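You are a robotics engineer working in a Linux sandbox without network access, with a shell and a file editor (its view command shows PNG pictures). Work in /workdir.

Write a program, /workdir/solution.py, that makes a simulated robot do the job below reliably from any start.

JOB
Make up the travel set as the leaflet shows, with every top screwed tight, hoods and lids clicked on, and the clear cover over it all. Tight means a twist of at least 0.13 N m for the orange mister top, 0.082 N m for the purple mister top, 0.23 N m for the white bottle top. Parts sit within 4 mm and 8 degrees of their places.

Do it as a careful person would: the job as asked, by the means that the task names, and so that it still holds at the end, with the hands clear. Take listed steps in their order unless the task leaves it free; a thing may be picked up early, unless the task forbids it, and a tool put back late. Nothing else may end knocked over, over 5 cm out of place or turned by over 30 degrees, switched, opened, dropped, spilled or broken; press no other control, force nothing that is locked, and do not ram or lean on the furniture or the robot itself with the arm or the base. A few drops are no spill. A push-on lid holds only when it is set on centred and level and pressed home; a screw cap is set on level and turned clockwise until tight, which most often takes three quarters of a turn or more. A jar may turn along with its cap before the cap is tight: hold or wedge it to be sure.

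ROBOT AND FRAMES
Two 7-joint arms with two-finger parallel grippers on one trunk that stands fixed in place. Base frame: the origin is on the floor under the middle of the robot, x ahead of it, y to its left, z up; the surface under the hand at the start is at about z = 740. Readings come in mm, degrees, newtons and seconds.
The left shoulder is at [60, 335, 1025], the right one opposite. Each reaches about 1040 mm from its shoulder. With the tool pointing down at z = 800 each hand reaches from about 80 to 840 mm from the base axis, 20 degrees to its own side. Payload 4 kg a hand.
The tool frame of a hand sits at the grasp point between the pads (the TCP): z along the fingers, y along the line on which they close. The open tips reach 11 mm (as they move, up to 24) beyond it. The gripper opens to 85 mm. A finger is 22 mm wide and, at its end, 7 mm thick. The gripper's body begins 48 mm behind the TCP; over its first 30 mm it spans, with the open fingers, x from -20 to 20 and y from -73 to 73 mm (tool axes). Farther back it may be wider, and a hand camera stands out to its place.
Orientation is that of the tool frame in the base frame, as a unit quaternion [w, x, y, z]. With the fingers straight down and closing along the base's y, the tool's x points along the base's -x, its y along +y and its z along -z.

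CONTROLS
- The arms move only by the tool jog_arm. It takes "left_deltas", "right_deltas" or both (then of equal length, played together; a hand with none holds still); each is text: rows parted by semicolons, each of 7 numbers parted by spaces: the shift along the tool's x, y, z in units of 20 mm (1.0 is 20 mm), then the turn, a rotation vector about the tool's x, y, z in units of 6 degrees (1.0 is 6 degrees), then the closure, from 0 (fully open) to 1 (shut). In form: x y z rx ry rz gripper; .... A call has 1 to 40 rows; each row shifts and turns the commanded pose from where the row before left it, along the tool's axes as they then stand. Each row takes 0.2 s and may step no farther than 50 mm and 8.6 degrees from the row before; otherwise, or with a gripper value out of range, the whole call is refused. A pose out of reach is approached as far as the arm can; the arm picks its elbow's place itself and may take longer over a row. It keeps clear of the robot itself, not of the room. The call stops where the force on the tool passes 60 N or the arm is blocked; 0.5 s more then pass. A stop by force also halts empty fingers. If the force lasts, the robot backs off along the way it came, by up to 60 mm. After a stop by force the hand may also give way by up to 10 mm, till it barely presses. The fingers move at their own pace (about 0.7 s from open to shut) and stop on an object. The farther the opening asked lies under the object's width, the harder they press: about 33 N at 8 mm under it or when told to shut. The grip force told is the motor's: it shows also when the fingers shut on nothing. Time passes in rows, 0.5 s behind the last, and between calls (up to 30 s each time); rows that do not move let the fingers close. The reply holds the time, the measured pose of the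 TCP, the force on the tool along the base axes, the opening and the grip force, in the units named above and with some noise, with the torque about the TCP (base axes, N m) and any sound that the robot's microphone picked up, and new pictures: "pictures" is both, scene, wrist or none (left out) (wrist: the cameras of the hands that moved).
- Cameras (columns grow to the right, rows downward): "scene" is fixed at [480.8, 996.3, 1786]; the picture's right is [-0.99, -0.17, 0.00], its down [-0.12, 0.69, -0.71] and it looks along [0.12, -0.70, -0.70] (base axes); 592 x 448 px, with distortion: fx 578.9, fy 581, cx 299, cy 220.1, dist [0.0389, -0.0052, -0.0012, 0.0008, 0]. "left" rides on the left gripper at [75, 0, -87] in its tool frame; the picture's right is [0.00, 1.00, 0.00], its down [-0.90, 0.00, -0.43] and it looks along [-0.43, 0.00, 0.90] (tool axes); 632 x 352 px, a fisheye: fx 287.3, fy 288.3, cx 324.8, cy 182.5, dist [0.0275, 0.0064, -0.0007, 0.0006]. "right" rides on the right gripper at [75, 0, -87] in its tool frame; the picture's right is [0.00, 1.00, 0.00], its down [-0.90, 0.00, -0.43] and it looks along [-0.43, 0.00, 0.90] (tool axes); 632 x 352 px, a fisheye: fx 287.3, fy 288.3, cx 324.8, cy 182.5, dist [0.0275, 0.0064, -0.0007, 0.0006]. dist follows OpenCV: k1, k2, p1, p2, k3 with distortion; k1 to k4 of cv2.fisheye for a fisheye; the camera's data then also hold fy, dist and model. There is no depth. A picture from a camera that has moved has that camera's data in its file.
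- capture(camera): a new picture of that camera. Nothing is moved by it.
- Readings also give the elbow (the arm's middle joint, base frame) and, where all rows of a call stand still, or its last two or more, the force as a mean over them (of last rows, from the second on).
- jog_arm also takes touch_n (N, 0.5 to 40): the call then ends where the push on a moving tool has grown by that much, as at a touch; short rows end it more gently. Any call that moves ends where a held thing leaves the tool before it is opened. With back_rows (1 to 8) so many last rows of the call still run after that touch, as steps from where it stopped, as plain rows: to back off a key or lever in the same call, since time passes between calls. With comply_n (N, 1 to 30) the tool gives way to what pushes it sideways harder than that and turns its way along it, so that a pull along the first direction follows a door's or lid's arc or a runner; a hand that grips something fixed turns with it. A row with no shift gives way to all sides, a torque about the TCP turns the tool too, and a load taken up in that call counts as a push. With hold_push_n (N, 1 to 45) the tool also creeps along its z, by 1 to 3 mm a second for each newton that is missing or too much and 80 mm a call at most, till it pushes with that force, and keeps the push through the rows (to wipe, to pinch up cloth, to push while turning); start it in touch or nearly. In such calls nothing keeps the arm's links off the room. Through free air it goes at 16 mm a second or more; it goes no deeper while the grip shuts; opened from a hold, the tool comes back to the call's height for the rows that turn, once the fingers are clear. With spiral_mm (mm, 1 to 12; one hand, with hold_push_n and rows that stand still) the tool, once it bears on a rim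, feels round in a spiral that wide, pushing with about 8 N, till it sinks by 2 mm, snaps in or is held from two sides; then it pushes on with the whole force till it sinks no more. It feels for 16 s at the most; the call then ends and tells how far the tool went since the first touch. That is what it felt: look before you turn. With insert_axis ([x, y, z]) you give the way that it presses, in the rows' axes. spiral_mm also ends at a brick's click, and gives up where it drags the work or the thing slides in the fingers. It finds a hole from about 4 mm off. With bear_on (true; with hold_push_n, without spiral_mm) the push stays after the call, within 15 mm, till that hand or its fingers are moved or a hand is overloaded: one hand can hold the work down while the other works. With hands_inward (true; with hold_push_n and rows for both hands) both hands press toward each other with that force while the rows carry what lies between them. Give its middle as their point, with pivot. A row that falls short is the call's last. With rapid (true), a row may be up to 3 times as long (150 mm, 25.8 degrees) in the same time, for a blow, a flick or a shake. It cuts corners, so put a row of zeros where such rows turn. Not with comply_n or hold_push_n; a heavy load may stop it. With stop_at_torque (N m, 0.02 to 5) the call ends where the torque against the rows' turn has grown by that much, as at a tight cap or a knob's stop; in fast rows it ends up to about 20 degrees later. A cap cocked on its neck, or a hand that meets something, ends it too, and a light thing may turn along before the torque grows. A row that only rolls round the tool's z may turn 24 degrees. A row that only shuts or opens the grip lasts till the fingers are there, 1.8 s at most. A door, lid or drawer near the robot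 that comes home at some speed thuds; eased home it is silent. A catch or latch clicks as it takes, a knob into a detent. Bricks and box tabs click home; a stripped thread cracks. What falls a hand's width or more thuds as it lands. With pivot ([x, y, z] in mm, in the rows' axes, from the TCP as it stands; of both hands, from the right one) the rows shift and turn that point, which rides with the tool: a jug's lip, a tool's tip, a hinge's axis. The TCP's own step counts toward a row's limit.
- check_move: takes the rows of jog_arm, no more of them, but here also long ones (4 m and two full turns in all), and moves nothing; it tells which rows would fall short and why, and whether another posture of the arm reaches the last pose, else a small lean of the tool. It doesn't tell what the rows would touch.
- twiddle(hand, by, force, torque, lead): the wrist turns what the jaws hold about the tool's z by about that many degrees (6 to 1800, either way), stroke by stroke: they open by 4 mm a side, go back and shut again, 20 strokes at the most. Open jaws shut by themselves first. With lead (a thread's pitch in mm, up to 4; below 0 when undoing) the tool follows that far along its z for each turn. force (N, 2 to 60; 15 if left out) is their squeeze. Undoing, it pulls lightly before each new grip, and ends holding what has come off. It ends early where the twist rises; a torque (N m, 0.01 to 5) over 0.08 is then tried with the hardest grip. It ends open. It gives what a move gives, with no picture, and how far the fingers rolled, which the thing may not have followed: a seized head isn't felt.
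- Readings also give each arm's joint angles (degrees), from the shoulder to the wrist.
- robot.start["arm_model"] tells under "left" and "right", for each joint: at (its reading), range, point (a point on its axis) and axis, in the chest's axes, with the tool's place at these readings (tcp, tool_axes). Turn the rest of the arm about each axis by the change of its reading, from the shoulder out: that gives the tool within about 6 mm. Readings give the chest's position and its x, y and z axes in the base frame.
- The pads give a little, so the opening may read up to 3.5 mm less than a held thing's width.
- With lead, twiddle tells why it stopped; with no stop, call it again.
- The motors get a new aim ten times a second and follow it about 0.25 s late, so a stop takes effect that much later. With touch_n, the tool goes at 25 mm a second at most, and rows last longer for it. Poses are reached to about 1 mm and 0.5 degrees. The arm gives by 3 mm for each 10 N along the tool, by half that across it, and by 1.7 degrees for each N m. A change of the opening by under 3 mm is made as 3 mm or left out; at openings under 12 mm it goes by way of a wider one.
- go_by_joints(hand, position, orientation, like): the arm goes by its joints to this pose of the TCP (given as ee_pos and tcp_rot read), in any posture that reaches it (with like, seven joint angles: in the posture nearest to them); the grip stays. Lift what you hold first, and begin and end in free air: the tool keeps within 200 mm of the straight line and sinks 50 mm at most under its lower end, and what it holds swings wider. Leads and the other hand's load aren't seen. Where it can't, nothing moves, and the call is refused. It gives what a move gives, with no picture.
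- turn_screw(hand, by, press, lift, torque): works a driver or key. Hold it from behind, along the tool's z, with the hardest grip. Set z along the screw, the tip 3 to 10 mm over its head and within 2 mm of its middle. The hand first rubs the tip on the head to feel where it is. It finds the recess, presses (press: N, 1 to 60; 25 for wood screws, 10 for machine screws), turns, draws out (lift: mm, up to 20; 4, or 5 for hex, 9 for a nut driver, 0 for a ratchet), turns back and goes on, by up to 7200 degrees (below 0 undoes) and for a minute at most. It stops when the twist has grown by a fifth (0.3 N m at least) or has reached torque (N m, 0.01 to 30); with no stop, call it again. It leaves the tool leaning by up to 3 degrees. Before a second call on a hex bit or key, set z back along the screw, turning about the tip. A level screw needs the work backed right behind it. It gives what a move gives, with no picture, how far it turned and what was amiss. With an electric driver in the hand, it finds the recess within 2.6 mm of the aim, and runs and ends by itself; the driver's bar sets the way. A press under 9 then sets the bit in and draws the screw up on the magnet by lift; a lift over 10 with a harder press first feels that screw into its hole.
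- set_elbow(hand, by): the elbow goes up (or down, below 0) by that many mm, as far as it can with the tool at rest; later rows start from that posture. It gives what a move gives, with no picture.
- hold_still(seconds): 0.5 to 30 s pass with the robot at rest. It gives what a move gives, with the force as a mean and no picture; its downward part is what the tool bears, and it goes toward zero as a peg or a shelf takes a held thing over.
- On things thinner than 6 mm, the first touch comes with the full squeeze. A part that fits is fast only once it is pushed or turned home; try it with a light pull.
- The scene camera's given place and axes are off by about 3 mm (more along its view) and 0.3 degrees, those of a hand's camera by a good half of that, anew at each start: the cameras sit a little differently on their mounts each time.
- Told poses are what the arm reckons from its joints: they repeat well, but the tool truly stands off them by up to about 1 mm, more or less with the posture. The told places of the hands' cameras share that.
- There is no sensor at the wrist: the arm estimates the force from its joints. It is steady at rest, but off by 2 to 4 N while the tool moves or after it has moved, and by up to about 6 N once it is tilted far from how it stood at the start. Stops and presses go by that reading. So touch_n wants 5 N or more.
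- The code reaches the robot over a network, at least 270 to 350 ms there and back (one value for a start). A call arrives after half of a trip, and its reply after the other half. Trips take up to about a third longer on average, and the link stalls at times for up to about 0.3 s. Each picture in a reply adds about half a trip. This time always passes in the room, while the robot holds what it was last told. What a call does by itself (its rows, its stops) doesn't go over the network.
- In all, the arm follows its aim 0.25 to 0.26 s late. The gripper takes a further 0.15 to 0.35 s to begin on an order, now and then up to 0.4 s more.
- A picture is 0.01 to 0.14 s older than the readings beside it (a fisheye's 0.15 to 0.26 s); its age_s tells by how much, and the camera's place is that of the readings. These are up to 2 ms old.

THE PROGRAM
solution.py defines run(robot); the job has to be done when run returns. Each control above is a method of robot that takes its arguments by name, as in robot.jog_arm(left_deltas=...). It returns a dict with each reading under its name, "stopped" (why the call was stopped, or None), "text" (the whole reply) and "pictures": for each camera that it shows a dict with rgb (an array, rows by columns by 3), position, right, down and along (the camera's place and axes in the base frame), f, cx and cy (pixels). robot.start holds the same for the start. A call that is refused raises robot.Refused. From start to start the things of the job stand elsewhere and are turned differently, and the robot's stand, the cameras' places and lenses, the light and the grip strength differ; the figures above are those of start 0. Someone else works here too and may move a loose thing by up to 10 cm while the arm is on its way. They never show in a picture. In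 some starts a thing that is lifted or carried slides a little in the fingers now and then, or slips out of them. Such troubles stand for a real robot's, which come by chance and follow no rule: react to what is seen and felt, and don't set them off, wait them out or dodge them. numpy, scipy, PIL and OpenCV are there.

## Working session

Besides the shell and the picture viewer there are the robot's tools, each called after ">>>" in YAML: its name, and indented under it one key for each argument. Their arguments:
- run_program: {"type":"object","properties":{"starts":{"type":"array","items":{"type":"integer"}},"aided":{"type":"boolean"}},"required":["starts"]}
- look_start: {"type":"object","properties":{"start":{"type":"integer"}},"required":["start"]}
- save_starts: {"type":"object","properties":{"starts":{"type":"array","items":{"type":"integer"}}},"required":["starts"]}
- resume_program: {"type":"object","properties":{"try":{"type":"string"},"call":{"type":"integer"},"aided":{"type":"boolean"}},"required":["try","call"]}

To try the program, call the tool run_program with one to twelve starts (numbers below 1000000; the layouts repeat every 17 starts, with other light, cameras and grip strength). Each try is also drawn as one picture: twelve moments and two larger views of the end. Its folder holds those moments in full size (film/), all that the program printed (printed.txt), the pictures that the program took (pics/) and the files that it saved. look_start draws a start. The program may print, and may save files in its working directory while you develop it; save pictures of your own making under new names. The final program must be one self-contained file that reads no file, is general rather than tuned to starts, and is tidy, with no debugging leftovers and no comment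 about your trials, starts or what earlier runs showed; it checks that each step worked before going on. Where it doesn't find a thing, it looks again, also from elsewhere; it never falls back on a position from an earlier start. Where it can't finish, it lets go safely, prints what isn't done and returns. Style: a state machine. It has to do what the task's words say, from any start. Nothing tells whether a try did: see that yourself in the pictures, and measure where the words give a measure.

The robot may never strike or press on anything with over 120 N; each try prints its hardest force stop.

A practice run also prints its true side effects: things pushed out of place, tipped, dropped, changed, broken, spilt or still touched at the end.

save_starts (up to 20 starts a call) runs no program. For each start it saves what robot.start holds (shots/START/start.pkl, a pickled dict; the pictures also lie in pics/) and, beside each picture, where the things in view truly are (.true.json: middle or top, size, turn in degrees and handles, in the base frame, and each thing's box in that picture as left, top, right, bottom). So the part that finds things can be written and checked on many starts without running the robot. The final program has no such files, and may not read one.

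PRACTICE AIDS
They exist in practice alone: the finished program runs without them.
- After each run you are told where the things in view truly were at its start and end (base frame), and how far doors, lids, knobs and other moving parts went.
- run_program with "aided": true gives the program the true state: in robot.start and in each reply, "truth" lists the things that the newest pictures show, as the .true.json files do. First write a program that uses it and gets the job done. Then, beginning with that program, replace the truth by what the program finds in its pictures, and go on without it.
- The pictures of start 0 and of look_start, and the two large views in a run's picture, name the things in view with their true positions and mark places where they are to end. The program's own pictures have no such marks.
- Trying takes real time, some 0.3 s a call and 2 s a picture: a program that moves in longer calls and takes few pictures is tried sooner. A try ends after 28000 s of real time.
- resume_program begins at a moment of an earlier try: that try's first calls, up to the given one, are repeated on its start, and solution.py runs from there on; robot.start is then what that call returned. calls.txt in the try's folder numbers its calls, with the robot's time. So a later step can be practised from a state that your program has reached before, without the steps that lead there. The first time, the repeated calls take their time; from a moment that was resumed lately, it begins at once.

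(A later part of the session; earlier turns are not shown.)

```bash
cd /workdir; cat dev/src/e_arm.py; cat /tmp/f.sh; ls runs | tail -30; cat dev/ins.py
```

```text
# ------------------------------------------------------------------------------------------------ moving

SHOULDERS = {'left': np.array([60.0, 335.0, 1025.0]), 'right': np.array([60.0, -335.0, 1025.0])}
REACH, FULL_REACH, UPPER_ARM, FOREARM, WRIST_BEND = 712.0, 724.0, 420.0, 314.0, 108.0


def bearing(side, xy):
    return azimuth(xy[:2] - SHOULDERS[side][:2])


@dataclass(frozen=True, eq=False)
class Pose:
    """Where the point between the finger tips is, and the hand's attitude."""
    grip: np.ndarray
    heading: float
    lean: float
    roll: float = 0.0

    @classmethod
    def of(cls, tcp, axes):
        heading = azimuth(axes[:, 1]) + 90
        x, _, z = turn(heading)[:, 0] @ axes
        return cls(tcp + GRIP_DEPTH * axes[:, 2], wrap(heading), azimuth((x, z)), -math.degrees(math.asin(axes[2, 1])))

    @property
    def axes(self):
        return attitude(self.heading, self.lean, self.roll)

    @property
    def tcp(self):
        return self.grip - GRIP_DEPTH * self.axes[:, 2]

    @property
    def ahead(self):
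        return turn(self.heading)[:, 0]

    def shifted(self, shift):
        return replace(self, grip=self.grip + shift)

    def over(self, xy):
        return replace(self, grip=point(xy, self.grip[2]))

    def at_height(self, z):
        return replace(self, grip=point(self.grip, z))

    def turn_to(self, other):
        """The changes of heading, lean and roll on the way to another pose. A wide turn goes by the front."""
        swing = wrap(other.heading - self.heading)
        swing = swing if abs(swing) < 120 else wrap(other.heading) - wrap(self.heading)
        return np.array([swing, other.lean - self.lean, other.roll - self.roll])

    def toward(self, other, share):
        return Pose(self.grip + share * (other.grip - self.grip),
                    *((self.heading, self.lean, self.roll) + share * self.turn_to(other)))

    def arm_line(self, side):
        """From a shoulder to the wrist."""
        return self.tcp - 309.5 * self.axes[:, 2] - SHOULDERS[side]

    def spare(self, side, reach=REACH):
        """How much is left of an arm's range here. It is less than 0 if the arm can't take this pose."""
        line = self.arm_line(side)
        length = np.linalg.norm(line)
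        at_wrist = math.acos(np.clip((FOREARM ** 2 + length ** 2 - UPPER_ARM ** 2) / (2 * FOREARM * length), -1, 1))
        bend = math.degrees(math.acos(self.axes[:, 2] @ unit(line)) - at_wrist)
        return min(reach - length, 2 * (length - 300), 4 * (WRIST_BEND - bend))

    def within_reach(self, side):
        """The same pose, leaned forward and drawn toward the shoulder as far as need be."""
        pose = replace(self, lean=max(self.lean, min(0.0, 0.4 * (self.grip[2] - 960))))
        x, y, z = pose.arm_line(side)
        share = min(1.0, math.sqrt(REACH ** 2 - z ** 2) / math.hypot(x, y))
        return pose.shifted((share - 1) * np.array([x, y, 0.0]))


PARKED = {'left': Pose(np.array([400.0, 450.0, 1040.0]), 20, 10),
          'right': Pose(np.array([400.0, -450.0, 1040.0]), -20, 10)}


class Arm:
    """One arm with its gripper and camera. It keeps track of the pose that it was last told."""

    def __init__(self, robot, side, reading):
        self.robot, self.side, self.reading = robot, side, reading
        self.width = min(85.0, self.opening)
        self.told_tcp, self.told_axes = self.tcp, self.axes
        self.parked, self.sounds = False, []
        self.camera_offset, self.white = np.zeros(3), None

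    def read(self, name):
        return np.array(self.reading['%s_%s' % (self.side, name)], float)

    @property
    def tcp(self):
        return self.read('ee_pos')

    @property
    def axes(self):
        return Rotation.from_quat(np.roll(self.read('tcp_rot'), -1)).as_matrix()

    @property
    def pose(self):
        return Pose.of(self.tcp, self.axes)

    @property
    def told(self):
        return Pose.of(self.told_tcp, self.told_axes)

    @property
    def opening(self):
        return float(self.read('opening'))

    @property
    def push(self):
        return self.read('wrist_force')[2]

    @property
    def holding(self):
        return self.opening > self.width + 1.8

    @property
    def heard_click(self):
        return any('snap' in text or 'click' in text for text in self.sounds)

    def hulls(self):
        """Sets of points whose convex hulls cover the fingers."""
        return [self.tcp + corners @ self.axes.T for corners in finger_corners(self.opening)]

    def resync(self, share=1.0):
        """Takes the measured pose for the told one, so that the next move makes up for the difference."""
        error = Rotation.from_matrix(self.axes @ self.told_axes.T).as_rotvec()
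        self.told_tcp = self.told_tcp + share * (self.tcp - self.told_tcp)
        self.told_axes = Rotation.from_rotvec(share * error).as_matrix() @ self.told_axes

    def _note(self, reply):
        self.reading.clear()
        self.reading.update(reply)
        self.sounds += [text for text in reply['text'].splitlines() if text.startswith('heard')]

    def move(self, *stages, pace=25.0, swing=7.5, rest=0, **options):
        """Goes through stages, each a pose or an opening. Returns whether a touch, if allowed for, ended the move."""
        self.parked = False
        rows = []
        for stage in stages:
            if isinstance(stage, Pose):
                start = self.told
                angle = np.linalg.norm(start.turn_to(stage))
                count = max(1, math.ceil(max(np.linalg.norm(stage.grip - start.grip) / pace, angle / swing)))
                rows += [self._row(start.toward(stage, (i + 1) / count)) for i in range(count)]
            else:
                self.width = min(85.0, max(0.0, stage))
                rows.append(self._row())
        rows += [self._row()] * rest
        for first in range(0, len(rows), 40):
            self._note(self.robot.jog_arm(**{self.side + '_deltas': '; '.join(rows[first:first + 40])}, **options))
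            stopped = self.reading['stopped']
            if stopped or 'out of reach' in self.reading['text']:
                self.resync()
                touched = stopped and 'held thing left' not in stopped
                if touched and 'touch_n' in options:
                    return True
                raise (Knock if touched else Trouble)('the %s arm stopped: %s' % (self.side, stopped or 'out of reach'))
        return False

    def _row(self, pose=None):
        row = np.zeros(6)
        if pose is not None:
            row[:3] = self.told_axes.T @ (pose.tcp - self.told_tcp) / 20
            row[3:] = Rotation.from_matrix(self.told_axes.T @ pose.axes).as_rotvec(degrees=True) / 6
            self.told_tcp, self.told_axes = pose.tcp, pose.axes
        return ' '.join('%.5f' % value for value in (*row, 1 - self.width / 85))

    def line_up(self, pose, tolerance, spot=(0.0, 0.0, GRIP_DEPTH)):
        """Comes down to a pose again and again, till a spot (tool frame) is where it should be, seen from above."""
        for _ in range(6):
            self.move(pose.shifted(8 * UP), pose, pace=8)
            if np.linalg.norm(self.read('wrist_force')) > 15:
                raise Knock('the %s hand presses on something' % self.side)
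            if apart(self.tcp + self.axes @ spot, pose.tcp + pose.axes @ spot) < tolerance:
                return
            self.resync(0.75)

    def rise(self, height=TRAVEL_HEIGHT):
        """Goes straight up out of the work, and on to a height at which nothing is in the way."""
        self.resync()
        if self.told.grip[2] < height - 5:
            heights = np.arange(self.told.grip[2], height, 30)[1:]
            self.move(*(self.told.at_height(z).within_reach(self.side) for z in (*heights, height)))

    def travel(self, pose):
        """A long move through free air, into a posture that suits the work."""
        self.rise()
        self.parked = False
        first_joint = (1 if self.side == 'right' else -1) * bearing(self.side, pose.grip) - 35
        for lean in np.linspace(pose.lean, 20, 4):
            pose = replace(pose, lean=lean).within_reach(self.side)
            try:
                self._note(self.robot.go_by_joints(
                    hand=self.side, position=pose.tcp.tolist(), like=[first_joint, 40, -60, 100, 70, 45, -60],
                    orientation=np.roll(Rotation.from_matrix(pose.axes).as_quat(), 1).tolist()))
                break
            except self.robot.Refused:
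                self.move(self.told.toward(PARKED[self.side], 0.3).within_reach(self.side))
        else:
            raise Trouble('the %s arm finds no way' % self.side)
        self.resync()
        if self.reading['stopped']:
            raise Knock('the %s arm stopped: %s' % (self.side, self.reading['stopped']))

    def park(self):
        if not self.parked:
            self.travel(PARKED[self.side])
            self.parked = True

    def look(self, *stages):
        """Takes a picture, at rest at the end of a move."""
        self.move(*stages, rest=2, pictures='wrist')
        pictures = self.reading.get('pictures') or {}
        if self.side not in pictures:
            pictures = self.robot.capture(camera=self.side)['pictures']
        return View(pictures[self.side], self.tcp, self.axes, self.opening, self.camera_offset, self.white)

    def calibrate(self, views):
        """Learns the camera's true place and its colour cast from some views, and gives them back corrected."""
        self.camera_offset, self.white = camera_offset(views), np.median([view.table for view in views], 0)
        return [View(view.picture, view.tcp, view.tool, view.opening, self.camera_offset, self.white) for view in views]


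class Load:
    """A part as it sits in a hand, in the tool's frame."""

    def __init__(self, part, tcp, axes):
        self.kind, self.surface = part.kind, (part.surface() - tcp) @ axes
        self.foot, self.axis = axes.T @ (part.centre() - tcp), axes.T @ part.axis
        self.yaw = part.yaw - Pose.of(tcp, axes).heading

    @classmethod
    def gripped(cls, part, pose):
        """A part that the fingers have closed on, and so have brought into the plane midway between them."""
        across, axis = pose.axes[:, 1], np.array(part.axis)
        middle = part.middle - across * (across @ (part.middle - pose.grip))
        yaw = pose.heading + 90 if part.kind is SPATULA else part.yaw
        return cls(Thing.about(part.kind, middle, unit(axis - across * (across @ axis)), yaw), pose.tcp, pose.axes)

    def at(self, tcp, axes):
        foot = tcp + axes @ self.foot
        return Thing(self.kind, foot[:2], foot[2], self.yaw + Pose.of(tcp, axes).heading, tuple(axes @ self.axis))

    def pose(self, thing, heading, roll=0.0):
        """The hand's pose in which the part is where a thing stands."""
        lean = wrap(math.degrees(math.atan2(self.axis[0], -self.axis[2])) - pitch_of(thing.axis, heading))
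        return Pose(thing.centre() - attitude(heading, lean, roll) @ (self.foot - (0, 0, GRIP_DEPTH)), heading, lean, roll)
f () 
{ 
    awk -v a=$2 -v b=$3 '$1>=a && $1<=b' ${R:-042}_start$1/log.txt | grep "$4" | sed 's/travel case[^;]*;//; s/np.float64//g; s/  */ /g' | cut -c1-${5:-230} | awk '{k=$0; sub(/^ *[0-9]+ */,"",k); if (k!=p) print; p=k}' | head -${6:-12}
}
043_start32
043_start33
043_start34
043_start35
043_start36
043_start37
044_start17
044_start18
044_start19
044_start20
044_start21
044_start22
044_start23
044_start24
044_start25
044_start26
044_start27
044_start28
045_start38
045_start39
045_start40
045_start41
045_start42
045_start43
045_start44
045_start45
045_start46
045_start47
045_start48
045_start49
import sys,glob,re,collections
R=collections.defaultdict(list)
for pat in sys.argv[1:]:
  for f in sorted(glob.glob('/workdir/runs/%s*/log.txt'%pat)):
    cur=None; seen=set()
    for l in open(f):
        m=re.match(r' *(\d+) == (\w+) (.*)',l)
        if m:
            if cur: R[cur[0]].append(str(cur[1])+('' if m[2] in('release','press') else 'X')); cur=None
            if m[2]=='insert' and m[3] not in seen: seen.add(m[3]); cur=[re.sub(r' at well.*|orange |purple |green |yellow |pink ','',m[3]),0]
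        elif cur and "'touch_n': 6" in l: cur[1]+=1
for k,v in R.items(): print(k, dict(sorted(collections.Counter(v).items(), key=lambda e:int(e[0].rstrip('X')))))
```

```bash
cd /workdir; cat dev/shim.py; cat dev/mk.py; cat dev/lib.py; grep -n "def fit_part" -A75 dev/src/d_find.py
```

```text
# ======== DEV SHIM ========
import pickle, base64, zlib, time, traceback, dataclasses
np.set_printoptions(suppress=True, precision=2, linewidth=220)
KINDS = {k.name: k for k in (MISTER, GREEN, YELLOW, PINK, ORANGE_TOP, PURPLE_TOP, ORANGE_HOOD, PURPLE_HOOD, CAP, POT, LID, FUNNEL, DROPPER, SPATULA, CASE, RACK, COVER)}
LOG = []; META = {}; CALL = [0]; JOB = [None]; QUIET = [0]
def log(*a):
    LOG.append('%4d ' % CALL[0] + ' '.join(str(x) for x in a))
def T(t): return '%s(%.1f,%.1f,%.1f y%.1f %s%s)' % (t.kind.name[:9], *t.xy, t.foot, t.yaw, 'ax%.1f,%.1f' % tuple(np.degrees(t.axis[:2])) if t.tilt < 12 else 't%.0f az%.0f' % (t.tilt, azimuth(t.axis)), ' ?' * t.doubtful)
def PS(p): return '%s h%.1f l%.1f r%.1f' % (p.grip.round(1), p.heading, p.lean, p.roll)
class Spy:
    def __init__(s, r): s.r = r; s.start = r.start; s.Refused = r.Refused; s.truth = r.start.get('truth')
    def __getattr__(s, n):
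        f = getattr(s.r, n)
        def g(**k):
            CALL[0] += 1
            try: r = f(**k)
            except s.Refused as e: log('  . REFUSED', n, e); raise
            if r.get('truth'): s.truth = r['truth']
            notes = [l[:140] for l in r['text'].split('\n') if l and not l.startswith(('left_', 'right_', 'chest', 'time_s', 'left joints', 'right joints', 'truth', 'picture'))]
            h = k.get('hand') or k.get('camera') or ('left' if 'left_deltas' in k else 'right')
            ax = Rotation.from_quat(np.roll(r[h + '_tcp_rot'], -1)).as_matrix(); p = Pose.of(np.array(r[h + '_ee_pos']), ax)
            log('  .', n[:3], h[0], '%.0fs' % r['time_s'], PS(p), 'F', r[h + '_wrist_force'], 'o', r[h + '_opening'], r[h + '_grip_force'],
                'J', np.round(r[h + '_joint angles']).astype(int) if n[0] == 'g' else '', {x: k[x] for x in k if x in ('touch_n', 'spiral_mm')} or '', notes or '')
            return r
        return g
_look = Arm.look
def look(self, *a):
    v = _look(self, *a); v.call = CALL[0]
    META[CALL[0]] = (self.side, {k: x for k, x in v.picture.items() if k != 'rgb'}, v.tcp, v.tool, v.opening, self.camera_offset, self.white)
    tr = self.robot.truth
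    if tr and JOB[0].todo:
        key = JOB[0].step.kind.name.split()[-1] if JOB[0].step.kind is not MISTER else 'mister bottle'
        log('    truth', '; '.join('%s %s y%d t%d %s' % (t['name'][:13], [int(x) for x in t['centre'][:2]], t['yaw'], t['tilt'], [int(x) for x in t['foot_top_z']]) for t in tr if (key in t['name'] or t['name'] == 'travel case' or t['tilt'] > 3)))
    return v
Arm.look = look
th = lambda t: (t.kind.name, [float(x) for x in t.xy], float(t.foot), float(t.yaw), tuple(float(x) for x in t.axis), bool(t.doubtful))
ht = lambda t: Thing(KINDS[t[0]], np.array(t[1]), *t[2:])
_fp = fit_part
def best_fit(views, guesses, *a, **k):
    g = max(guesses, key=lambda g: _fp(views, g, *a, **k)[1]); return fit_part(views, g, *a, **k)
def fit_part(views, part, freedom, *a, **k):
    r, s = _fp(views, part, freedom, *a, **k); view = views[0]
    if not QUIET[0]:
        log('    fit', T(part), '->', T(r), 'top', r.top, 's%.2f' % s)
        META.setdefault('fits', []).append((view.call, part.kind.name, part.xy, part.foot, part.yaw, part.axis, freedom, a, k, (r.xy, r.foot, r.yaw, r.axis), s))
    return r, s
_best = Search.best
def best(self, chart):
    QUIET[0] = 1; r = _best(self, chart); QUIET[0] = 0; log('    search', self.kind.name, r[0] and T(r[0]), '%.3f' % r[1])
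    META.setdefault('searches', []).append(([v.call for v in self.views], self.kind.name, [th(t) for t in self.things], (chart.x.mean(), chart.y.mean()), r[0] and th(r[0]), r[1], JOB[0].robot.truth)); return r
Search.best = best
_fc = fit_case
def fit_case(views, case, *a):
    r, s = _fc(views, case, *a); log('    case', T(r), 's%.2f' % s); return r, s
_tt = Job.turn_tight
def turn_tight(self, holder, first, last):
    rest, move, tw = holder.pose.heading, self.arm.move, []
    def spy(*a, **k):
        r = move(*a, **k)
        if k.get('swing') == 6: tw.append(wrap(rest - holder.pose.heading) / GIVE)
        return r
    self.arm.move = spy
    try: return _tt(self, holder, first, last)
    finally: del self.arm.move; log('    twists', self.step.kind.name, 'stroke %.0f' % (first.heading - last.heading), np.round(tw, 2))
Job.turn_tight = turn_tight
def dump(j):
    return dict(case=th(j.table.case), rack=th(j.table.rack), loose=[th(t) for t in j.table.loose], placed=[(w, th(t)) for w, t in j.table.placed], todo=[STEPS.index(s) for s in j.todo],
                progress={k: float(v) if isinstance(v, float) else int(v) for k, v in dataclasses.asdict(j.progress).items()}, side=j.arm and j.arm.side,
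                arms={s: (a.camera_offset.tolist(), a.white.tolist(), float(a.width), a.parked) for s, a in j.arms.items()})
def restore(j, d):
    j.table.case, j.table.rack = ht(d['case']), ht(d['rack']); j.table.loose = [ht(t) for t in d['loose']]; j.table.placed = [(w, ht(t)) for w, t in d['placed']]
    j.todo = list(STEPS[-d['todo']:]) if isinstance(d['todo'], int) else [STEPS[i] for i in d['todo']]; j.surveys = 1; j.arm = j.arms.get(d['side'])
    j.progress = Progress(**d['progress']) if 'progress' in d else Progress(set_in=d['fastening'])
    if j.progress.set_in: j.part = j.table.placed[-1][1]
    for s, (o, w, width, parked) in d['arms'].items():
        a = j.arms[s]; a.camera_offset, a.white, a.width, a.parked = np.array(o), np.array(w), width, parked
class Halt(Exception): pass
def traced(name):
    f = getattr(Job, name)
    def g(self):
        if name in ('choose', 'fasten'):
            META.setdefault('states', {})[CALL[0]] = dump(self)
            if name == 'choose' and len(STEPS) - len(self.todo) >= STOP: raise Halt()
        log('==', name, self.todo and self.step)
        try: r = f(self)
        except (Trouble, self.robot.Refused) as e:
            log('!! TROUBLE' if str(e) != '-' else 'trouble', name, e)
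            if ONE_TROUBLE and name not in ('approach', 'choose'): raise Halt()
            raise
        if name == 'survey': log('    world', [T(t) for t in self.table.things()], [a.camera_offset for a in self.arms.values()])
        if name in ('choose', 'put_aside') and r.__name__ in ('approach', 'deliver'):
            p = self.plan; log('    plan', p.side, T(self.part), 'take', PS(p.take), 'leave', PS(p.leave), p.hold if name == 'choose' else '', '' if p.end is self.goal else 'VIA ' + T(p.end))
        if name == 'inspect': log('    inspected', r.__name__, T((self.table.loose if r.__name__ == 'choose' else self.table.things())[-1]))
        if name == 'check' and r.__name__ == 'review' or name in ('press_with_tips', 'put_aside', 'show'): log('!!', name, self.step, r.__name__)
        return r
    g.__name__ = name; setattr(Job, name, g)
for n in 'survey choose inspect approach grip put_aside show set_down aim insert press release fasten press_with_tips screw check review recover give_up finish'.split():
    traced(n)
def print(*a): log('PRINT', *a)
def run(robot):
    import builtins
    j = JOB[0] = Job(Spy(robot)); t0 = time.process_time()
    if STATE:
        CALL[0] = STATE[0]; restore(j, STATE[1]); real = j.survey
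        def first():
            j.survey = real; return j.fasten if j.progress.set_in else j.choose
        j.survey = first
    try: j.run()
    except Halt: pass
    except Exception: log('!! CRASH', traceback.format_exc())
    open('log.txt', 'w').write('\n'.join(LOG) + '\n'); pickle.dump(META, open('meta.pkl', 'wb'))
    builtins.print('left', len(j.todo), 'cpu %.0f' % (time.process_time() - t0), *[l[:900 if 'CRASH' in l else 110] for l in LOG if '!!' in l][:SHOW], sep=' | ')
"""python dev/mk.py [stop=N] [one=1] [from=RUN:CALL] [extra=file] | final"""
import sys, glob, pickle
a = dict(x.split('=') for x in sys.argv[1:] if '=' in x)
src = ''.join(open(f).read() for f in sorted(glob.glob('/workdir/dev/src/[a-y]_*.py')))
if 'final' not in sys.argv:
    state = None
    if 'from' in a:
        run, call = a['from'].split(':'); st = pickle.load(open(glob.glob('/workdir/runs/' + run + '*/meta.pkl')[0], 'rb'))['states']
        state = (int(call), st[int(call)])
    if 'extra' in a: src += '\n' + open('/workdir/dev/' + a['extra']).read()
    src += '\nSTOP = %s; ONE_TROUBLE = %s; STATE = %r; SHOW = %s\n' % (a.get('stop', 99), a.get('one', 0), state, a.get('show', 6)) + open('/workdir/dev/shim.py').read()
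open('/workdir/solution.py', 'w').write(src); compile(src, 's', 'exec')
import sys, glob, pickle, json
sys.path.insert(0,'/workdir/dev')
exec(''.join(open(f).read() for f in sorted(glob.glob('/workdir/dev/src/[a-y]_*.py'))))
np.set_printoptions(suppress=True, precision=2, linewidth=200)
from cam import tile, save
from data import survey
def qmat(q): return Rotation.from_quat([q[1], q[2], q[3], q[0]]).as_matrix()
def mkview(h,p,r,offset=(0,0,0),white=None): return View(p,np.array(r[h+'_ee_pos'],float),qmat(r[h+'_tcp_rot']),r[h+'_opening'],np.array(offset,float),white)
def oldview(path,offset=(0,0,0)):
    p,r=pickle.load(open(path,'rb'))
    h=min(HANDS,key=lambda h:np.linalg.norm(p['position']-r[h+'_ee_pos']))
    return mkview(h,p,r,offset),r
def sviews(s,cal=True):
    V,T=survey(s); out=[]
    for h in ('right','left'):
        vs=[mkview(*v) for v in V if v[0]==h]; o=camera_offset(vs) if cal else np.zeros(3); w=np.median([v.table for v in vs],0)
        out+=[mkview(*v,o,w) for v in V if v[0]==h]
    return out,T
def draw(v,pts=(),box=None,k=3,gain=1.2,cols=((255,0,255),(0,255,255),(255,255,0),(0,255,0))):
    im=np.clip(v.rgb*gain,0,255).astype(np.uint8); x0,y0,x1,y1=box or (0,0,632,352)
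    im=np.pad(im,((200,200),(200,200),(0,0)))[y0+200:y1+200,x0+200:x1+200]
    im=cv2.resize(im,None,fx=k,fy=k,interpolation=cv2.INTER_CUBIC)
    for P,c in zip(pts,cols):
        for u in v.project(P): cv2.circle(im,(int((u[0]-x0+.5)*k*16-8),int((u[1]-y0+.5)*k*16-8)),10,c,-1,cv2.LINE_AA,4)
    return im
NAMES={MISTER:'mister bottle',GREEN:'green sq',YELLOW:'yellow sq',PINK:'pink sq',ORANGE_TOP:'orange mister top',PURPLE_TOP:'purple mister top',ORANGE_HOOD:'orange mister hood',PURPLE_HOOD:'purple mister hood',CAP:'white bottle top',POT:'cream pot',LID:'lid',FUNNEL:'funnel',DROPPER:'dropper',SPATULA:'spatula'}
KINDS={k.name:k for k in list(NAMES)+[CASE,RACK,COVER]}
def world(s): return [Thing(KINDS[n],np.array(xy,float),f,y) for n,xy,f,y in pickle.load(open('/workdir/dev/worlds.pkl','rb'))[s]]
_META={}
def rview(run,call):
    d=rundir(run)
    if d not in _META: _META[d]=pickle.load(open(d+'/meta.pkl','rb'))
    side,p,tcp,tool,op,off,white=_META[d][call]
    if d+'p' not in _META:
        fs=sorted((f for f in glob.glob(d+'/pics/*.png') if 'scene' not in f),key=lambda f:int(f.split('/')[-1].split('_')[0])); calls=sorted(k for k in _META[d] if isinstance(k,int)); M={}; i=0
        pos=[json.load(open(f[:-3]+'json'))['position'] if os.path.exists(f[:-3]+'json') else (0,0,0) for f in fs]
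        for c in calls:
            for j in range(i,len(fs)):
                if np.linalg.norm(np.subtract(pos[j],_META[d][c][1]['position']))<0.15: M[c]=fs[j]; i=j+1; break
        _META[d+'p']=M
    p=dict(p,rgb=cv2.imread(_META[d+'p'][call])[...,::-1].copy()); v=View(p,tcp,tool,op,off,white); v.call=call; return v
import os
def meta(run): return pickle.load(open(rundir(run)+'/meta.pkl','rb'))
def gray(m): return np.repeat((np.clip(m,0,1)*255).astype(np.uint8)[...,None],3,2)
def rundir(run):
    d='/workdir/runs/'+run.rstrip('/')
    return d if os.path.isdir(d) else glob.glob(d+'*')[0]
121:def fit_part(views, part, freedom, reaches=(3, 2, 1.5), heading=0.0, pivot=0.0):
122-    """Refines the place of a part by its edges. Returns it with the support.
123-
124-    freedom is how far it may be expected to shift and to turn, about the point at the height of the pivot,
125-    along and about three axes: that of the heading, that across it and the vertical.
126-    """
127-    kind, frame, own = part.kind, turn(heading), part.frame
128-    edges = {view: outline(kind, (view.origin - part.centre()) @ own) for view in views}
129-
130-    def placement(values):
131-        axes = Rotation.from_rotvec(frame @ values[3:6], degrees=True).as_matrix() @ own
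132-        return part.centre(pivot) + frame @ values[:3] - pivot * axes[:, 2], axes
133-
134-    def model(values, view):
135-        foot, axes = placement(values)
136-        points, tangents, shown = edges[view]
137-        outward = np.where(np.abs(tangents[:, 2:]) < 0.1, np.cross(tangents, UP), unit(points * (1, 1, 0)))
138-        return (points + values[6] * outward) @ axes.T + foot, tangents @ axes.T, shown
139-
140-    spin = freedom[5] if kind in (COVER, SPATULA) or not part.upright else 0.01
141-    values, support = fit_edges(views, model, np.zeros(7), (*freedom[:5], spin, 0.3), reaches)
142-    foot, axes = placement(values)
143-    spun = swung(axes[:, 2]).T @ axes[:, 0]
144-    yaw = part.yaw + wrap(azimuth(spun) - part.yaw)
145-    return Thing(kind, foot[:2], foot[2], yaw, tuple(axes[:, 2])), support
146-
147-
148-def best_fit(views, guesses, *arguments, **options):
149-    return max((fit_part(views, guess, *arguments, **options) for guess in guesses), key=lambda fit: fit[1])
150-
151-
152-def fit_near(view, part):
153-    """Finds a standing part that may be some mm from where it is expected."""
154-    guesses = [replace(part, xy=part.xy + shift) for shift in itertools.product((0, -4, 4), repeat=2)]
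155-    return best_fit([view], guesses, (3, 3, 1, 0.5, 0.5, 0), (6, 4, 3, 2))
156-
157-
158-def fit_swung(views, part, pivot, heading):
159-    """Finds a part that may have swung about the point at which fingers with some heading hold it."""
160-    ahead, across, _ = turn(heading).T
161-    guesses = []
162-    for pitch, shift, drop in itertools.product(range(-27, 28, 3), (-3, 0, 3), (0, 5)):
163-        axis = Rotation.from_rotvec(pitch * across, degrees=True).apply(part.axis)
164-        foot = part.centre(pivot) + shift * ahead - (pivot + drop) * axis
165-        guesses.append(replace(part, xy=foot[:2], foot=foot[2], axis=tuple(axis)))
166-    return best_fit(views, guesses, (2, 1.5, 2, 0.5, 2, 1), heading=heading, pivot=pivot)
167-
168-
169-def stands_in_place(view, part):
170-    """Whether a view from above shows a part where it should be. A thin one may lean a little in its well."""
171-    guesses, play = [part], 0
172-    if part.kind in STICKS:
173-        guesses += [replace(part, axis=tuple(-attitude(heading, 4)[:, 2])) for heading in range(0, 360, 60)]
174-        play = 4
175-    seen, support = best_fit([view], guesses, (2, 2, 0.5, 1, 1, 3), (5, 3, 2, 1.5), pivot=part.kind.height)
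176-    return support > 0.25 and apart(seen.top, part.xy) < 5 + play
177-
178-
179-def right_way_round(views, hood):
180-    """A hood's wall is see-through. Its closed end has the full colour from above, and looks pale from the side."""
181-    tint = np.array(COLOURS[hood.kind.colour][0])
182-
183-    def depth_of_colour(part):
184-        disc = part.top + np.vstack([circle(radius, -0.5, 12)[0] for radius in (3, 7)]) @ part.frame.T
185-        seen = [(view, view.project(disc)) for view in views]
186-        colours = [(view.sample(view.log, at) - view.table)[view.sample(view.free, at) > 0.99] for view, at in seen]
187-        return (chroma(np.vstack(colours)) @ tint).mean() / (tint @ tint)
188-
189-    standing, inverted = sorted((hood, hood.flipped), key=lambda part: part.tilt)
190-    if standing.tilt < 45:
191-        return standing if depth_of_colour(standing) > 0.73 else inverted
192-    return min(standing, inverted, key=depth_of_colour)
193-
194-
195-class Search:
196-    """The search for a round part that may stand, lie or lean in any way, among things whose places are known."""
```

```bash
cd /workdir; python dev/ins.py 043 045; cd runs; R=045; . /tmp/f.sh; for s in 38 42 47; do echo "--- $s"; n=$(grep -n "== choose funnel" 045_start$s/log.txt | head -1 | cut -d: -f1); tail -n +$n 045_start$s/log.txt | awk '/== choose dropper/{exit} {print}' | grep -E "fit funnel|TROUBLE|truth|case |plan " | sed 's/np.float64//g; s/  */ /g' | cut -c1-200 | head -24; done
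```

```text
mister bottle {'1': 44, '3': 1, '5': 1}
bottle {'1': 67}
mister top {'1': 20, '2': 8, '3': 8, '4': 1, '6': 3, '7': 2, '8': 1}
hood {'1': 43}
white bottle top {'1': 61, '2': 2, '3': 1, '7': 1}
cream pot {'1': 44}
pot lid {'1': 43}
funnel {'1X': 6, '1': 16}
dropper {'1': 22}
spatula {'1': 19, '3': 1, '5': 1, '12': 1}
cover {'1': 13, '2': 4, '3': 1, '15': 1}
--- 38
 673 plan left funnel(550.0,278.0,740.0 y0.0 ax0.0,0.0) take [550. 278. 792.] h-6.6 l25.0 r0.0 leave [692. 29.2 810. ] h-25.8 l25.0 r0.0 Hold(lean=25, height=52, short=0.0) 
 676 truth travel case [726, 47] y-97 t0 [740, 770]; travel funnel [551, 278] y-85 t0 [740, 794]
 677 truth travel case [726, 47] y-97 t0 [740, 770]; travel funnel [551, 278] y-85 t0 [740, 794]
 677 fit funnel(548.6,281.1,740.0 y0.0 ax0.0,0.0) -> funnel(549.8,279.0,740.0 y0.0 ax-0.0,0.0) top [549.8 279.01 794.02] s0.62
 683 truth travel case [726, 47] y-97 t0 [740, 770]; travel funnel [640, 55] y-104 t0 [776, 830]
 683 fit funnel(638.9,55.6,775.8 y-18.9 ax-0.3,0.1) -> funnel(639.1,55.0,775.9 y-18.9 ax0.3,-0.0) top [639.33 55. 829.87] s0.81
 683 case case(725.7,46.7,740.0 y-97.0 ax0.0,0.0) s0.91
 688 !! TROUBLE insert the funnel does not go in
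 688 plan left funnel(549.8,279.0,740.0 y0.0 ax0.0,0.0 ?) take [549.8 279. 792. ] h-6.6 l25.0 r0.0 leave [579.6 40.8 792. ] h-29.6 l25.2 r0.0 VIA funnel(580.0,40.0,740.0 y0.0 ax-0.0,-0.0)
 696 truth travel case [726, 47] y-97 t0 [740, 770]; travel funnel [580, 41] y-105 t0 [740, 794]
 697 truth travel case [726, 47] y-97 t0 [740, 770]; travel funnel [580, 41] y-105 t0 [740, 794]
 698 truth travel case [726, 47] y-97 t0 [740, 770]; travel funnel [580, 41] y-105 t0 [740, 794]
 699 truth travel case [726, 47] y-97 t0 [740, 770]; travel funnel [580, 41] y-105 t0 [740, 794]
 699 fit funnel(579.5,40.2,740.2 y-85.3 ax0.3,-0.1) -> funnel(579.5,40.2,740.2 y-85.3 ax0.3,-0.1) top [579.74 40.17 794.24] s0.78
 699 plan left funnel(579.6,40.2,740.0 y0.0 ax0.0,0.0) take [579.6 40.2 792. ] h-29.6 l25.0 r0.0 leave [692.2 28.6 810. ] h-25.9 l25.0 r0.0 Hold(lean=25, height=52, short=0.0) 
 702 truth travel case [726, 47] y-97 t0 [740, 770]; travel funnel [580, 41] y-105 t0 [740, 794]
 703 truth travel case [726, 47] y-97 t0 [740, 770]; travel funnel [580, 41] y-105 t0 [740, 794]
 703 fit funnel(577.8,40.1,740.0 y0.0 ax0.0,0.0) -> funnel(579.5,40.3,740.0 y0.0 ax0.0,-0.0) top [579.54 40.33 793.99] s0.76
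 709 truth travel case [726, 47] y-97 t0 [740, 770]; travel funnel [639, 54] y-95 t0 [776, 830]
 709 fit funnel(638.4,54.9,775.7 y3.6 ax-0.2,-0.3) -> funnel(638.3,54.4,775.7 y3.6 ax0.4,-0.1) top [638.69 54.25 829.74] s0.82
 709 case case(725.6,47.0,740.0 y-97.0 ax0.0,0.0) s0.91
 713 !! TROUBLE insert the funnel does not go in
 713 plan left funnel(579.5,40.3,740.0 y0.0 ax0.0,0.0 ?) take [579.5 40.3 792. ] h-29.6 l25.0 r0.0 leave [578.7 41.3 791.8] h-29.6 l25.4 r0.0 VIA funnel(580.0,40.0,740.0 y0.0 ax-0.0,-0.0)
 721 truth travel case [726, 47] y-97 t0 [740, 770]; travel funnel [580, 40] y-98 t0 [740, 794]
--- 42
 825 plan left funnel(542.0,280.0,740.0 y0.0 ax0.0,0.0) take [542. 280. 792.] h-22.5 l25.0 r0.0 leave [642.4 17.9 810. ] h-28.6 l25.0 r0.0 Hold(lean=25, height=52, short=0.0) 
 828 truth travel case [674, 40] y-91 t0 [740, 770]; travel funnel [542, 279] y-81 t0 [740, 794]
 829 truth travel case [674, 40] y-91 t0 [740, 770]; travel funnel [542, 279] y-81 t0 [740, 794]
 829 fit funnel(543.0,279.1,740.0 y0.0 ax0.0,0.0) -> funnel(541.7,280.0,740.0 y-0.0 ax-0.0,0.0) top [541.67 280.04 794.03] s0.56
 836 truth travel case [674, 40] y-91 t0 [740, 770]; travel funnel [590, 47] y-88 t0 [776, 830]
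 836 fit funnel(589.9,46.5,776.0 y-5.9 ax-0.2,0.3) -> funnel(589.9,46.7,776.0 y-5.9 ax0.6,-0.3) top [590.42 46.39 830. ] s0.81
 836 case case(673.7,40.0,740.0 y-90.5 ax0.0,0.0) s0.89
 842 !! TROUBLE insert the funnel does not go in
 842 plan left funnel(541.7,280.0,740.0 y-0.0 ax0.0,0.0 ?) take [541.7 280. 792. ] h-22.5 l25.0 r0.0 leave [ 639.5 -194.6 792.2] h-42.4 l26.1 r0.0 VIA funnel(640.0,-195.0,740.0 y0.0 ax-0.0,-0.0)
 851 truth travel case [674, 40] y-91 t0 [740, 770]; travel funnel [641, -195] y-105 t0 [740, 794]
 852 truth travel case [674, 40] y-91 t0 [740, 770]; travel funnel [641, -195] y-105 t0 [740, 794]
 853 truth travel case [674, 40] y-91 t0 [740, 770]; travel funnel [641, -195] y-105 t0 [740, 794]
 854 truth travel case [674, 40] y-91 t0 [740, 770]; travel funnel [641, -195] y-105 t0 [740, 794]
 854 fit funnel(640.4,-195.5,740.3 y242.5 ax-0.1,-0.1) -> funnel(640.4,-195.5,740.3 y242.5 ax-0.1,-0.1) top [ 640.28 -195.61 794.35] s0.75
 854 plan right funnel(640.3,-195.5,740.0 y0.0 ax0.0,0.0) take [ 640.3 -195.5 792. ] h13.5 l25.0 r0.0 leave [642.5 18.3 810. ] h31.2 l25.0 r0.0 Hold(lean=25, height=52, short=0.0) 
 857 truth travel case [674, 40] y-91 t0 [740, 770]; travel funnel [641, -195] y-105 t0 [740, 794]
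 858 truth travel case [674, 40] y-91 t0 [740, 770]; travel funnel [641, -195] y-105 t0 [740, 794]
 858 fit funnel(640.3,-198.3,740.0 y0.0 ax0.0,0.0) -> funnel(639.8,-196.3,740.0 y-0.0 ax-0.0,-0.0) top [ 639.79 -196.33 794.02] s0.54
 864 truth travel case [674, 40] y-91 t0 [740, 770]; travel funnel [592, -12] y-86 t0 [777, 831]
 864 fit funnel(590.9,-13.0,777.1 y18.0 ax0.2,-0.2) -> funnel(591.0,-12.8,777.1 y18.0 ax0.7,0.1) top [591.71 -12.65 831.06] s0.77
 864 case case(673.1,38.9,740.0 y-90.6 ax0.0,0.0) s0.90
 872 truth travel case [674, 40] y-91 t0 [740, 770]; travel funnel [643, 18] y-85 t0 [758, 812]
 872 case case(672.9,38.6,740.0 y-90.7 ax0.0,0.0) s0.74
 872 fit funnel(641.7,17.0,758.0 y-90.6 ax0.0,0.0) -> funnel(642.0,17.3,758.2 y-90.6 ax-0.0,-0.0) top [641.91 17.26 812.25] s0.94
--- 47
 810 plan left funnel(538.0,272.0,740.0 y0.0 ax0.0,0.0) take [538. 272. 792.] h8.5 l25.0 r0.0 leave [688.5 10.9 810. ] h-27.3 l25.0 r0.0 Hold(lean=25, height=52, short=0.0) 
 813 truth travel case [713, 42] y-76 t0 [740, 770]; travel funnel [535, 274] y-75 t0 [740, 794]
 814 truth travel case [713, 42] y-76 t0 [740, 770]; travel funnel [535, 274] y-75 t0 [740, 794]
 814 fit funnel(537.1,274.9,740.0 y0.0 ax0.0,0.0) -> funnel(535.9,273.1,740.0 y0.0 ax-0.0,0.0) top [535.88 273.07 794.03] s0.52
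 820 truth travel case [713, 42] y-76 t0 [740, 770]; travel funnel [635, 39] y-111 t0 [775, 829]
 820 fit funnel(636.3,38.0,776.0 y-35.5 ax-0.3,-0.1) -> funnel(635.7,38.5,776.1 y-35.5 ax0.2,-0.2) top [635.89 38.29 830.08] s0.80
 820 case case(713.8,40.7,740.0 y-75.9 ax0.0,0.0) s0.83
 827 !! TROUBLE insert the funnel does not go in
 827 plan left funnel(535.9,273.1,740.0 y0.0 ax0.0,0.0 ?) take [535.9 273.1 792. ] h8.5 l25.0 r0.0 leave [579.7 -20.1 791.3] h-34.3 l25.2 r0.0 VIA funnel(580.0,-20.0,740.0 y0.0 ax-0.0,-0.0)
 836 truth travel case [713, 42] y-76 t0 [740, 770]; travel funnel [580, -19] y-117 t0 [740, 794]
 837 truth travel case [713, 42] y-76 t0 [740, 770]; travel funnel [580, -19] y-117 t0 [740, 794]
 838 truth travel case [713, 42] y-76 t0 [740, 770]; travel funnel [580, -19] y-117 t0 [740, 794]
 839 truth travel case [713, 42] y-76 t0 [740, 770]; travel funnel [580, -19] y-117 t0 [740, 794]
 839 fit funnel(580.7,-20.0,740.5 y-16.3 ax0.3,-0.3) -> funnel(580.6,-20.0,740.4 y-16.3 ax0.4,-0.3) top [580.96 -20.29 794.44] s0.77
 839 plan left funnel(580.8,-20.2,740.0 y0.0 ax0.0,0.0) take [580.8 -20.2 792. ] h-34.3 l25.0 r0.0 leave [689.1 11.8 810. ] h-27.2 l25.0 r0.0 Hold(lean=25, height=52, short=0.0) 
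 843 truth travel case [713, 42] y-76 t0 [740, 770]; travel funnel [580, -19] y-117 t0 [740, 794]
 844 truth travel case [713, 42] y-76 t0 [740, 770]; travel funnel [580, -19] y-117 t0 [740, 794]
 844 fit funnel(583.8,-20.2,740.0 y0.0 ax0.0,0.0) -> funnel(581.7,-20.6,740.0 y-0.0 ax0.0,-0.0) top [581.69 -20.6 793.96] s0.64
 850 truth travel case [713, 42] y-76 t0 [740, 770]; travel funnel [633, 41] y-109 t0 [775, 829]
 850 fit funnel(635.0,39.2,775.0 y7.4 ax-0.1,0.1) -> funnel(633.7,40.4,775.1 y7.4 ax0.2,-0.0) top [633.85 40.36 829.1 ] s0.80
 850 case case(713.7,40.8,740.0 y-75.9 ax0.0,0.0) s0.85
 854 !! TROUBLE insert the funnel does not go in
 854 plan left funnel(581.7,-20.6,740.0 y-0.0 ax0.0,0.0 ?) take [581.7 -20.6 792. ] h-34.3 l25.0 r0.0 leave [581.1 -21.3 792.2] h-34.3 l25.4 r0.0 VIA funnel(580.0,-20.0,740.0 y0.0 ax-0.0,-0.0)
 863 truth travel case [713, 42] y-76 t0 [740, 770]; travel funnel [580, -19] y-113 t0 [740, 794]
```

```bash
cd /workdir/runs; R=045; . /tmp/f.sh; f 38 683 690 '' 200 16; echo; f 38 709 714 '' 200 12; echo; f 42 836 843 '' 200 12; echo; f 42 864 872 '\. ' 200 12; echo;  f 47 820 828 '\. ' 200 12; echo; f 47 850 856 '\. ' 200 12; grep -l "== insert funnel" 0[34]*/log.txt | cut -d_ -f1 | uniq -c
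```

```text
 683 . jog l 1889s [638.8 55.6 827.9] h-25.4 l25.0 r0.1 F [-0.9, 0.6, 1.2] o 11.2 29.7 J 
 683 truth travel funnel [640, 55] y-104 t0 [776, 830]
 683 fit funnel(638.9,55.6,775.8 y-18.9 ax-0.3,0.1) -> funnel(639.1,55.0,775.9 y-18.9 ax0.3,-0.0) top [639.33 55. 829.87] s0.81
 683 case case(725.7,46.7,740.0 y-97.0 ax0.0,0.0) s0.91
 683 == insert funnel at well 8
 684 . jog l 1892s [692.7 29.2 829.3] h-25.4 l25.4 r0.1 F [-1.1, -0.4, 1.8] o 11.2 29.8 J 
 685 . jog l 1893s [691.7 29.3 827.5] h-25.9 l25.4 r0.2 F [-1.1, -0.1, 1.5] o 11.2 29.7 J 
 686 . jog l 1894s [691.8 29.6 823.9] h-25.9 l25.4 r0.2 F [-0.4, -1.1, 1.1] o 11.2 29.6 J 
 687 . jog l 1896s [691.5 29.5 820.8] h-25.9 l25.4 r0.2 F [-1.4, -0.2, 1.6] o 11.2 29.6 J {'touch_n': 6} ["stopped in row 5 (left hand): the force on the tool changed by as much as was asked; the comm
 688 . jog l 1897s [692. 30.2 826.7] h-25.9 l25.4 r0.2 F [-0.3, -1.1, 1.1] o 11.2 28.5 J 
 688 !! TROUBLE insert the funnel does not go in
 688 PRINT insert: the funnel does not go in
 688 == recover funnel at well 8
 688 == put_aside funnel at well 8
 688 plan left funnel(549.8,279.0,740.0 y0.0 ax0.0,0.0 ?) take [549.8 279. 792. ] h-6.6 l25.0 r0.0 leave [579.6 40.8 792. ] h-29.6 l25.2 r0.0 VIA funnel(580.0,40.0,740.0 y0.0 ax-0.0,-0.0)
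 688 !! put_aside funnel at well 8 deliver

 709 . jog l 1949s [637.2 55.1 827.5] h-26.0 l24.9 r0.3 F [-1.3, -1.1, 0.2] o 10.8 26.7 J 
 709 truth travel funnel [639, 54] y-95 t0 [776, 830]
 709 fit funnel(638.4,54.9,775.7 y3.6 ax-0.2,-0.3) -> funnel(638.3,54.4,775.7 y3.6 ax0.4,-0.1) top [638.69 54.25 829.74] s0.82
 709 case case(725.6,47.0,740.0 y-97.0 ax0.0,0.0) s0.91
 709 == insert funnel at well 8
 710 . jog l 1952s [690.8 29.9 827.5] h-26.0 l25.3 r0.3 F [-1.2, -1.1, 0.8] o 10.8 26.3 J 
 711 . jog l 1953s [691. 30. 824.3] h-26.0 l25.4 r0.3 F [-1.7, -0.5, 1.4] o 10.8 26.1 J 
 712 . jog l 1955s [690.7 29.2 820.5] h-26.0 l25.3 r0.2 F [0.1, 0.3, 0.1] o 10.8 26.3 J {'touch_n': 6} ["stopped in row 5 (left hand): the force on the tool changed by as much as was asked; the comman
 713 . jog l 1956s [691.2 29.6 826.6] h-26.0 l25.4 r0.3 F [0.2, -0.5, 0.6] o 10.8 26.9 J 
 713 !! TROUBLE insert the funnel does not go in
 713 PRINT insert: the funnel does not go in
 713 == recover funnel at well 8

 836 . jog l 2358s [589.8 46.7 828.2] h-28.4 l25.4 r-0.1 F [2.2, 1.4, -0.2] o 11.2 29.7 J 
 836 truth travel funnel [590, 47] y-88 t0 [776, 830]
 836 fit funnel(589.9,46.5,776.0 y-5.9 ax-0.2,0.3) -> funnel(589.9,46.7,776.0 y-5.9 ax0.6,-0.3) top [590.42 46.39 830. ] s0.81
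 836 case case(673.7,40.0,740.0 y-90.5 ax0.0,0.0) s0.89
 836 == insert funnel at well 8
 837 . jog l 2361s [642.6 18.7 827.4] h-28.5 l26.3 r0.0 F [2.4, -0.4, 1.3] o 11.2 29.1 J 
 838 . jog l 2362s [642.5 18.8 825. ] h-28.6 l26.3 r0.0 F [1.7, -0.1, 0.3] o 11.2 29.0 J 
 839 . jog l 2363s [641.8 18.4 823.5] h-28.5 l25.6 r-0.0 F [0.1, -0.4, 0.6] o 11.2 29.2 J 
 840 . jog l 2365s [641.6 18.4 825.2] h-28.6 l26.2 r-0.1 F [1.1, -0.5, 1.3] o 11.2 29.2 J 
 841 . jog l 2367s [642.1 17.8 821.7] h-28.6 l26.2 r-0.1 F [0.5, -0.5, 1.6] o 11.2 29.4 J {'touch_n': 6} ["stopped in row 5 (left hand): the force on the tool changed by as much as was asked; the comm
 842 . jog l 2368s [641.5 18.5 827.2] h-28.6 l26.2 r-0.1 F [0.5, 0.7, 1.0] o 11.2 28.7 J 
 842 !! TROUBLE insert the funnel does not go in

 864 . jog r 2429s [591.2 -13.1 828.6] h31.2 l25.2 r0.3 F [2.0, 1.2, 1.4] o 10.8 35.7 J 
 865 . jog r 2432s [641. 16.8 828. ] h31.3 l25.7 r0.1 F [2.9, -1.4, 0.9] o 10.8 35.3 J 
 866 . jog r 2433s [640.7 17.3 824.9] h31.3 l25.8 r0.1 F [1.2, 1.6, 0.6] o 10.8 35.2 J 
 867 . jog r 2434s [641.4 16.4 824.3] h31.2 l25.8 r0.1 F [0.6, -0.5, 1.0] o 10.8 35.1 J 
 868 . jog r 2437s [642. 16.7 809. ] h31.3 l25.8 r0.2 F [-0.3, -0.2, 4.4] o 10.8 34.9 J {'touch_n': 6} 
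 869 . jog r 2439s [642. 16.6 809.1] h31.2 l25.8 r0.1 F [1.0, 0.3, 0.0] o 18.1 0.1 J 
 870 . jog r 2440s [641.2 15.6 836.6] h31.2 l25.7 r0.1 F [0.4, 2.0, -1.0] o 17.7 0.0 J 
 871 . jog r 2442s [640.9 15.7 900.1] h31.2 l25.7 r0.1 F [1.4, 0.8, -1.3] o 17.7 0.0 J 
 872 . jog r 2444s [641.6 18. 900.1] h31.2 l37.1 r-0.1 F [2.2, 1.0, -0.1] o 34.0 0.0 J 
 872 plan right dropper(758.4,-350.7,746.0 y-114.0 ax0.0,0.0) take [ 758.4 -350.7 816. ] h-1.3 l18.0 r0.0 leave [640.9 -41. 818. ] h26.8 l18.0 r0.0 Hold(lean=18, height=70, short=0.0) 

 820 . jog l 2241s [635.5 38.1 827.4] h-27.3 l24.9 r0.2 F [-1.0, 0.1, 1.2] o 11.6 35.1 J 
 821 . jog l 2244s [688.9 12. 828.8] h-27.3 l25.4 r0.2 F [0.1, -0.5, 0.3] o 11.6 35.0 J 
 822 . jog l 2246s [689.2 11.9 824.7] h-27.3 l25.4 r0.2 F [0.8, 1.0, 0.6] o 11.6 34.8 J 
 823 . jog l 2247s [689.3 11.8 824.4] h-27.3 l25.4 r0.2 F [-2.4, 1.1, 1.1] o 11.6 35.2 J 
 824 . jog l 2248s [688.7 12.4 823.9] h-27.2 l24.9 r-0.3 F [0.3, -0.2, 1.2] o 11.6 35.4 J 
 825 . jog l 2250s [688.7 11.8 823.6] h-27.3 l25.3 r0.2 F [-1.4, 0.0, 0.9] o 11.6 34.7 J 
 826 . jog l 2251s [689.5 11.1 821.5] h-27.2 l25.3 r0.2 F [-0.9, -0.1, 0.4] o 11.6 34.9 J {'touch_n': 6} ["stopped in row 4 (left hand): the force on the tool changed by as much as was asked; the comm
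 827 . jog l 2252s [688.6 11.4 827.1] h-27.2 l25.3 r0.2 F [0.1, 0.1, 0.3] o 11.6 34.2 J 
 827 plan left funnel(535.9,273.1,740.0 y0.0 ax0.0,0.0 ?) take [535.9 273.1 792. ] h8.5 l25.0 r0.0 leave [579.7 -20.1 791.3] h-34.3 l25.2 r0.0 VIA funnel(580.0,-20.0,740.0 y0.0 ax-0.0,-0.0)
 828 . jog l 2255s [689.5 11. 833.1] h-27.2 l25.3 r0.2 F [-0.3, 1.2, 1.6] o 11.6 34.4 J 

 850 . jog l 2319s [635.1 39.3 827.3] h-27.2 l25.2 r-0.1 F [-0.8, 0.3, 1.0] o 11.6 29.0 J 
 851 . jog l 2322s [689.8 10.9 827.5] h-27.2 l25.7 r0.0 F [-1.6, -0.2, -0.5] o 11.6 28.6 J 
 852 . jog l 2323s [689.7 10.8 824.4] h-27.2 l25.7 r0.0 F [-0.6, -1.6, -0.4] o 11.6 28.9 J 
 853 . jog l 2325s [690.6 10.3 822. ] h-27.2 l25.7 r0.0 F [-0.9, 0.3, -0.1] o 11.6 28.6 J {'touch_n': 6} ["stopped in row 4 (left hand): the force on the tool changed by as much as was asked; the comm
 854 . jog l 2326s [689.8 10.5 827.6] h-27.2 l25.7 r-0.1 F [-0.6, 0.2, 0.2] o 11.6 27.8 J 
 854 plan left funnel(581.7,-20.6,740.0 y-0.0 ax0.0,0.0 ?) take [581.7 -20.6 792. ] h-34.3 l25.0 r0.0 leave [581.1 -21.3 792.2] h-34.3 l25.4 r0.0 VIA funnel(580.0,-20.0,740.0 y0.0 ax-0.0,-0.0)
 855 . jog l 2328s [689.8 10.7 834.1] h-27.0 l25.7 r-0.0 F [-1.6, -1.4, 1.8] o 11.6 28.4 J 
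 856 . jog l 2332s [581.1 -21.4 807.3] h-34.3 l25.3 r0.1 F [-0.3, -0.3, 0.9] o 11.6 28.4 J 
      1 033
      1 036
     12 038
     10 039
     11 041
     10 042
     10 043
     12 045
```

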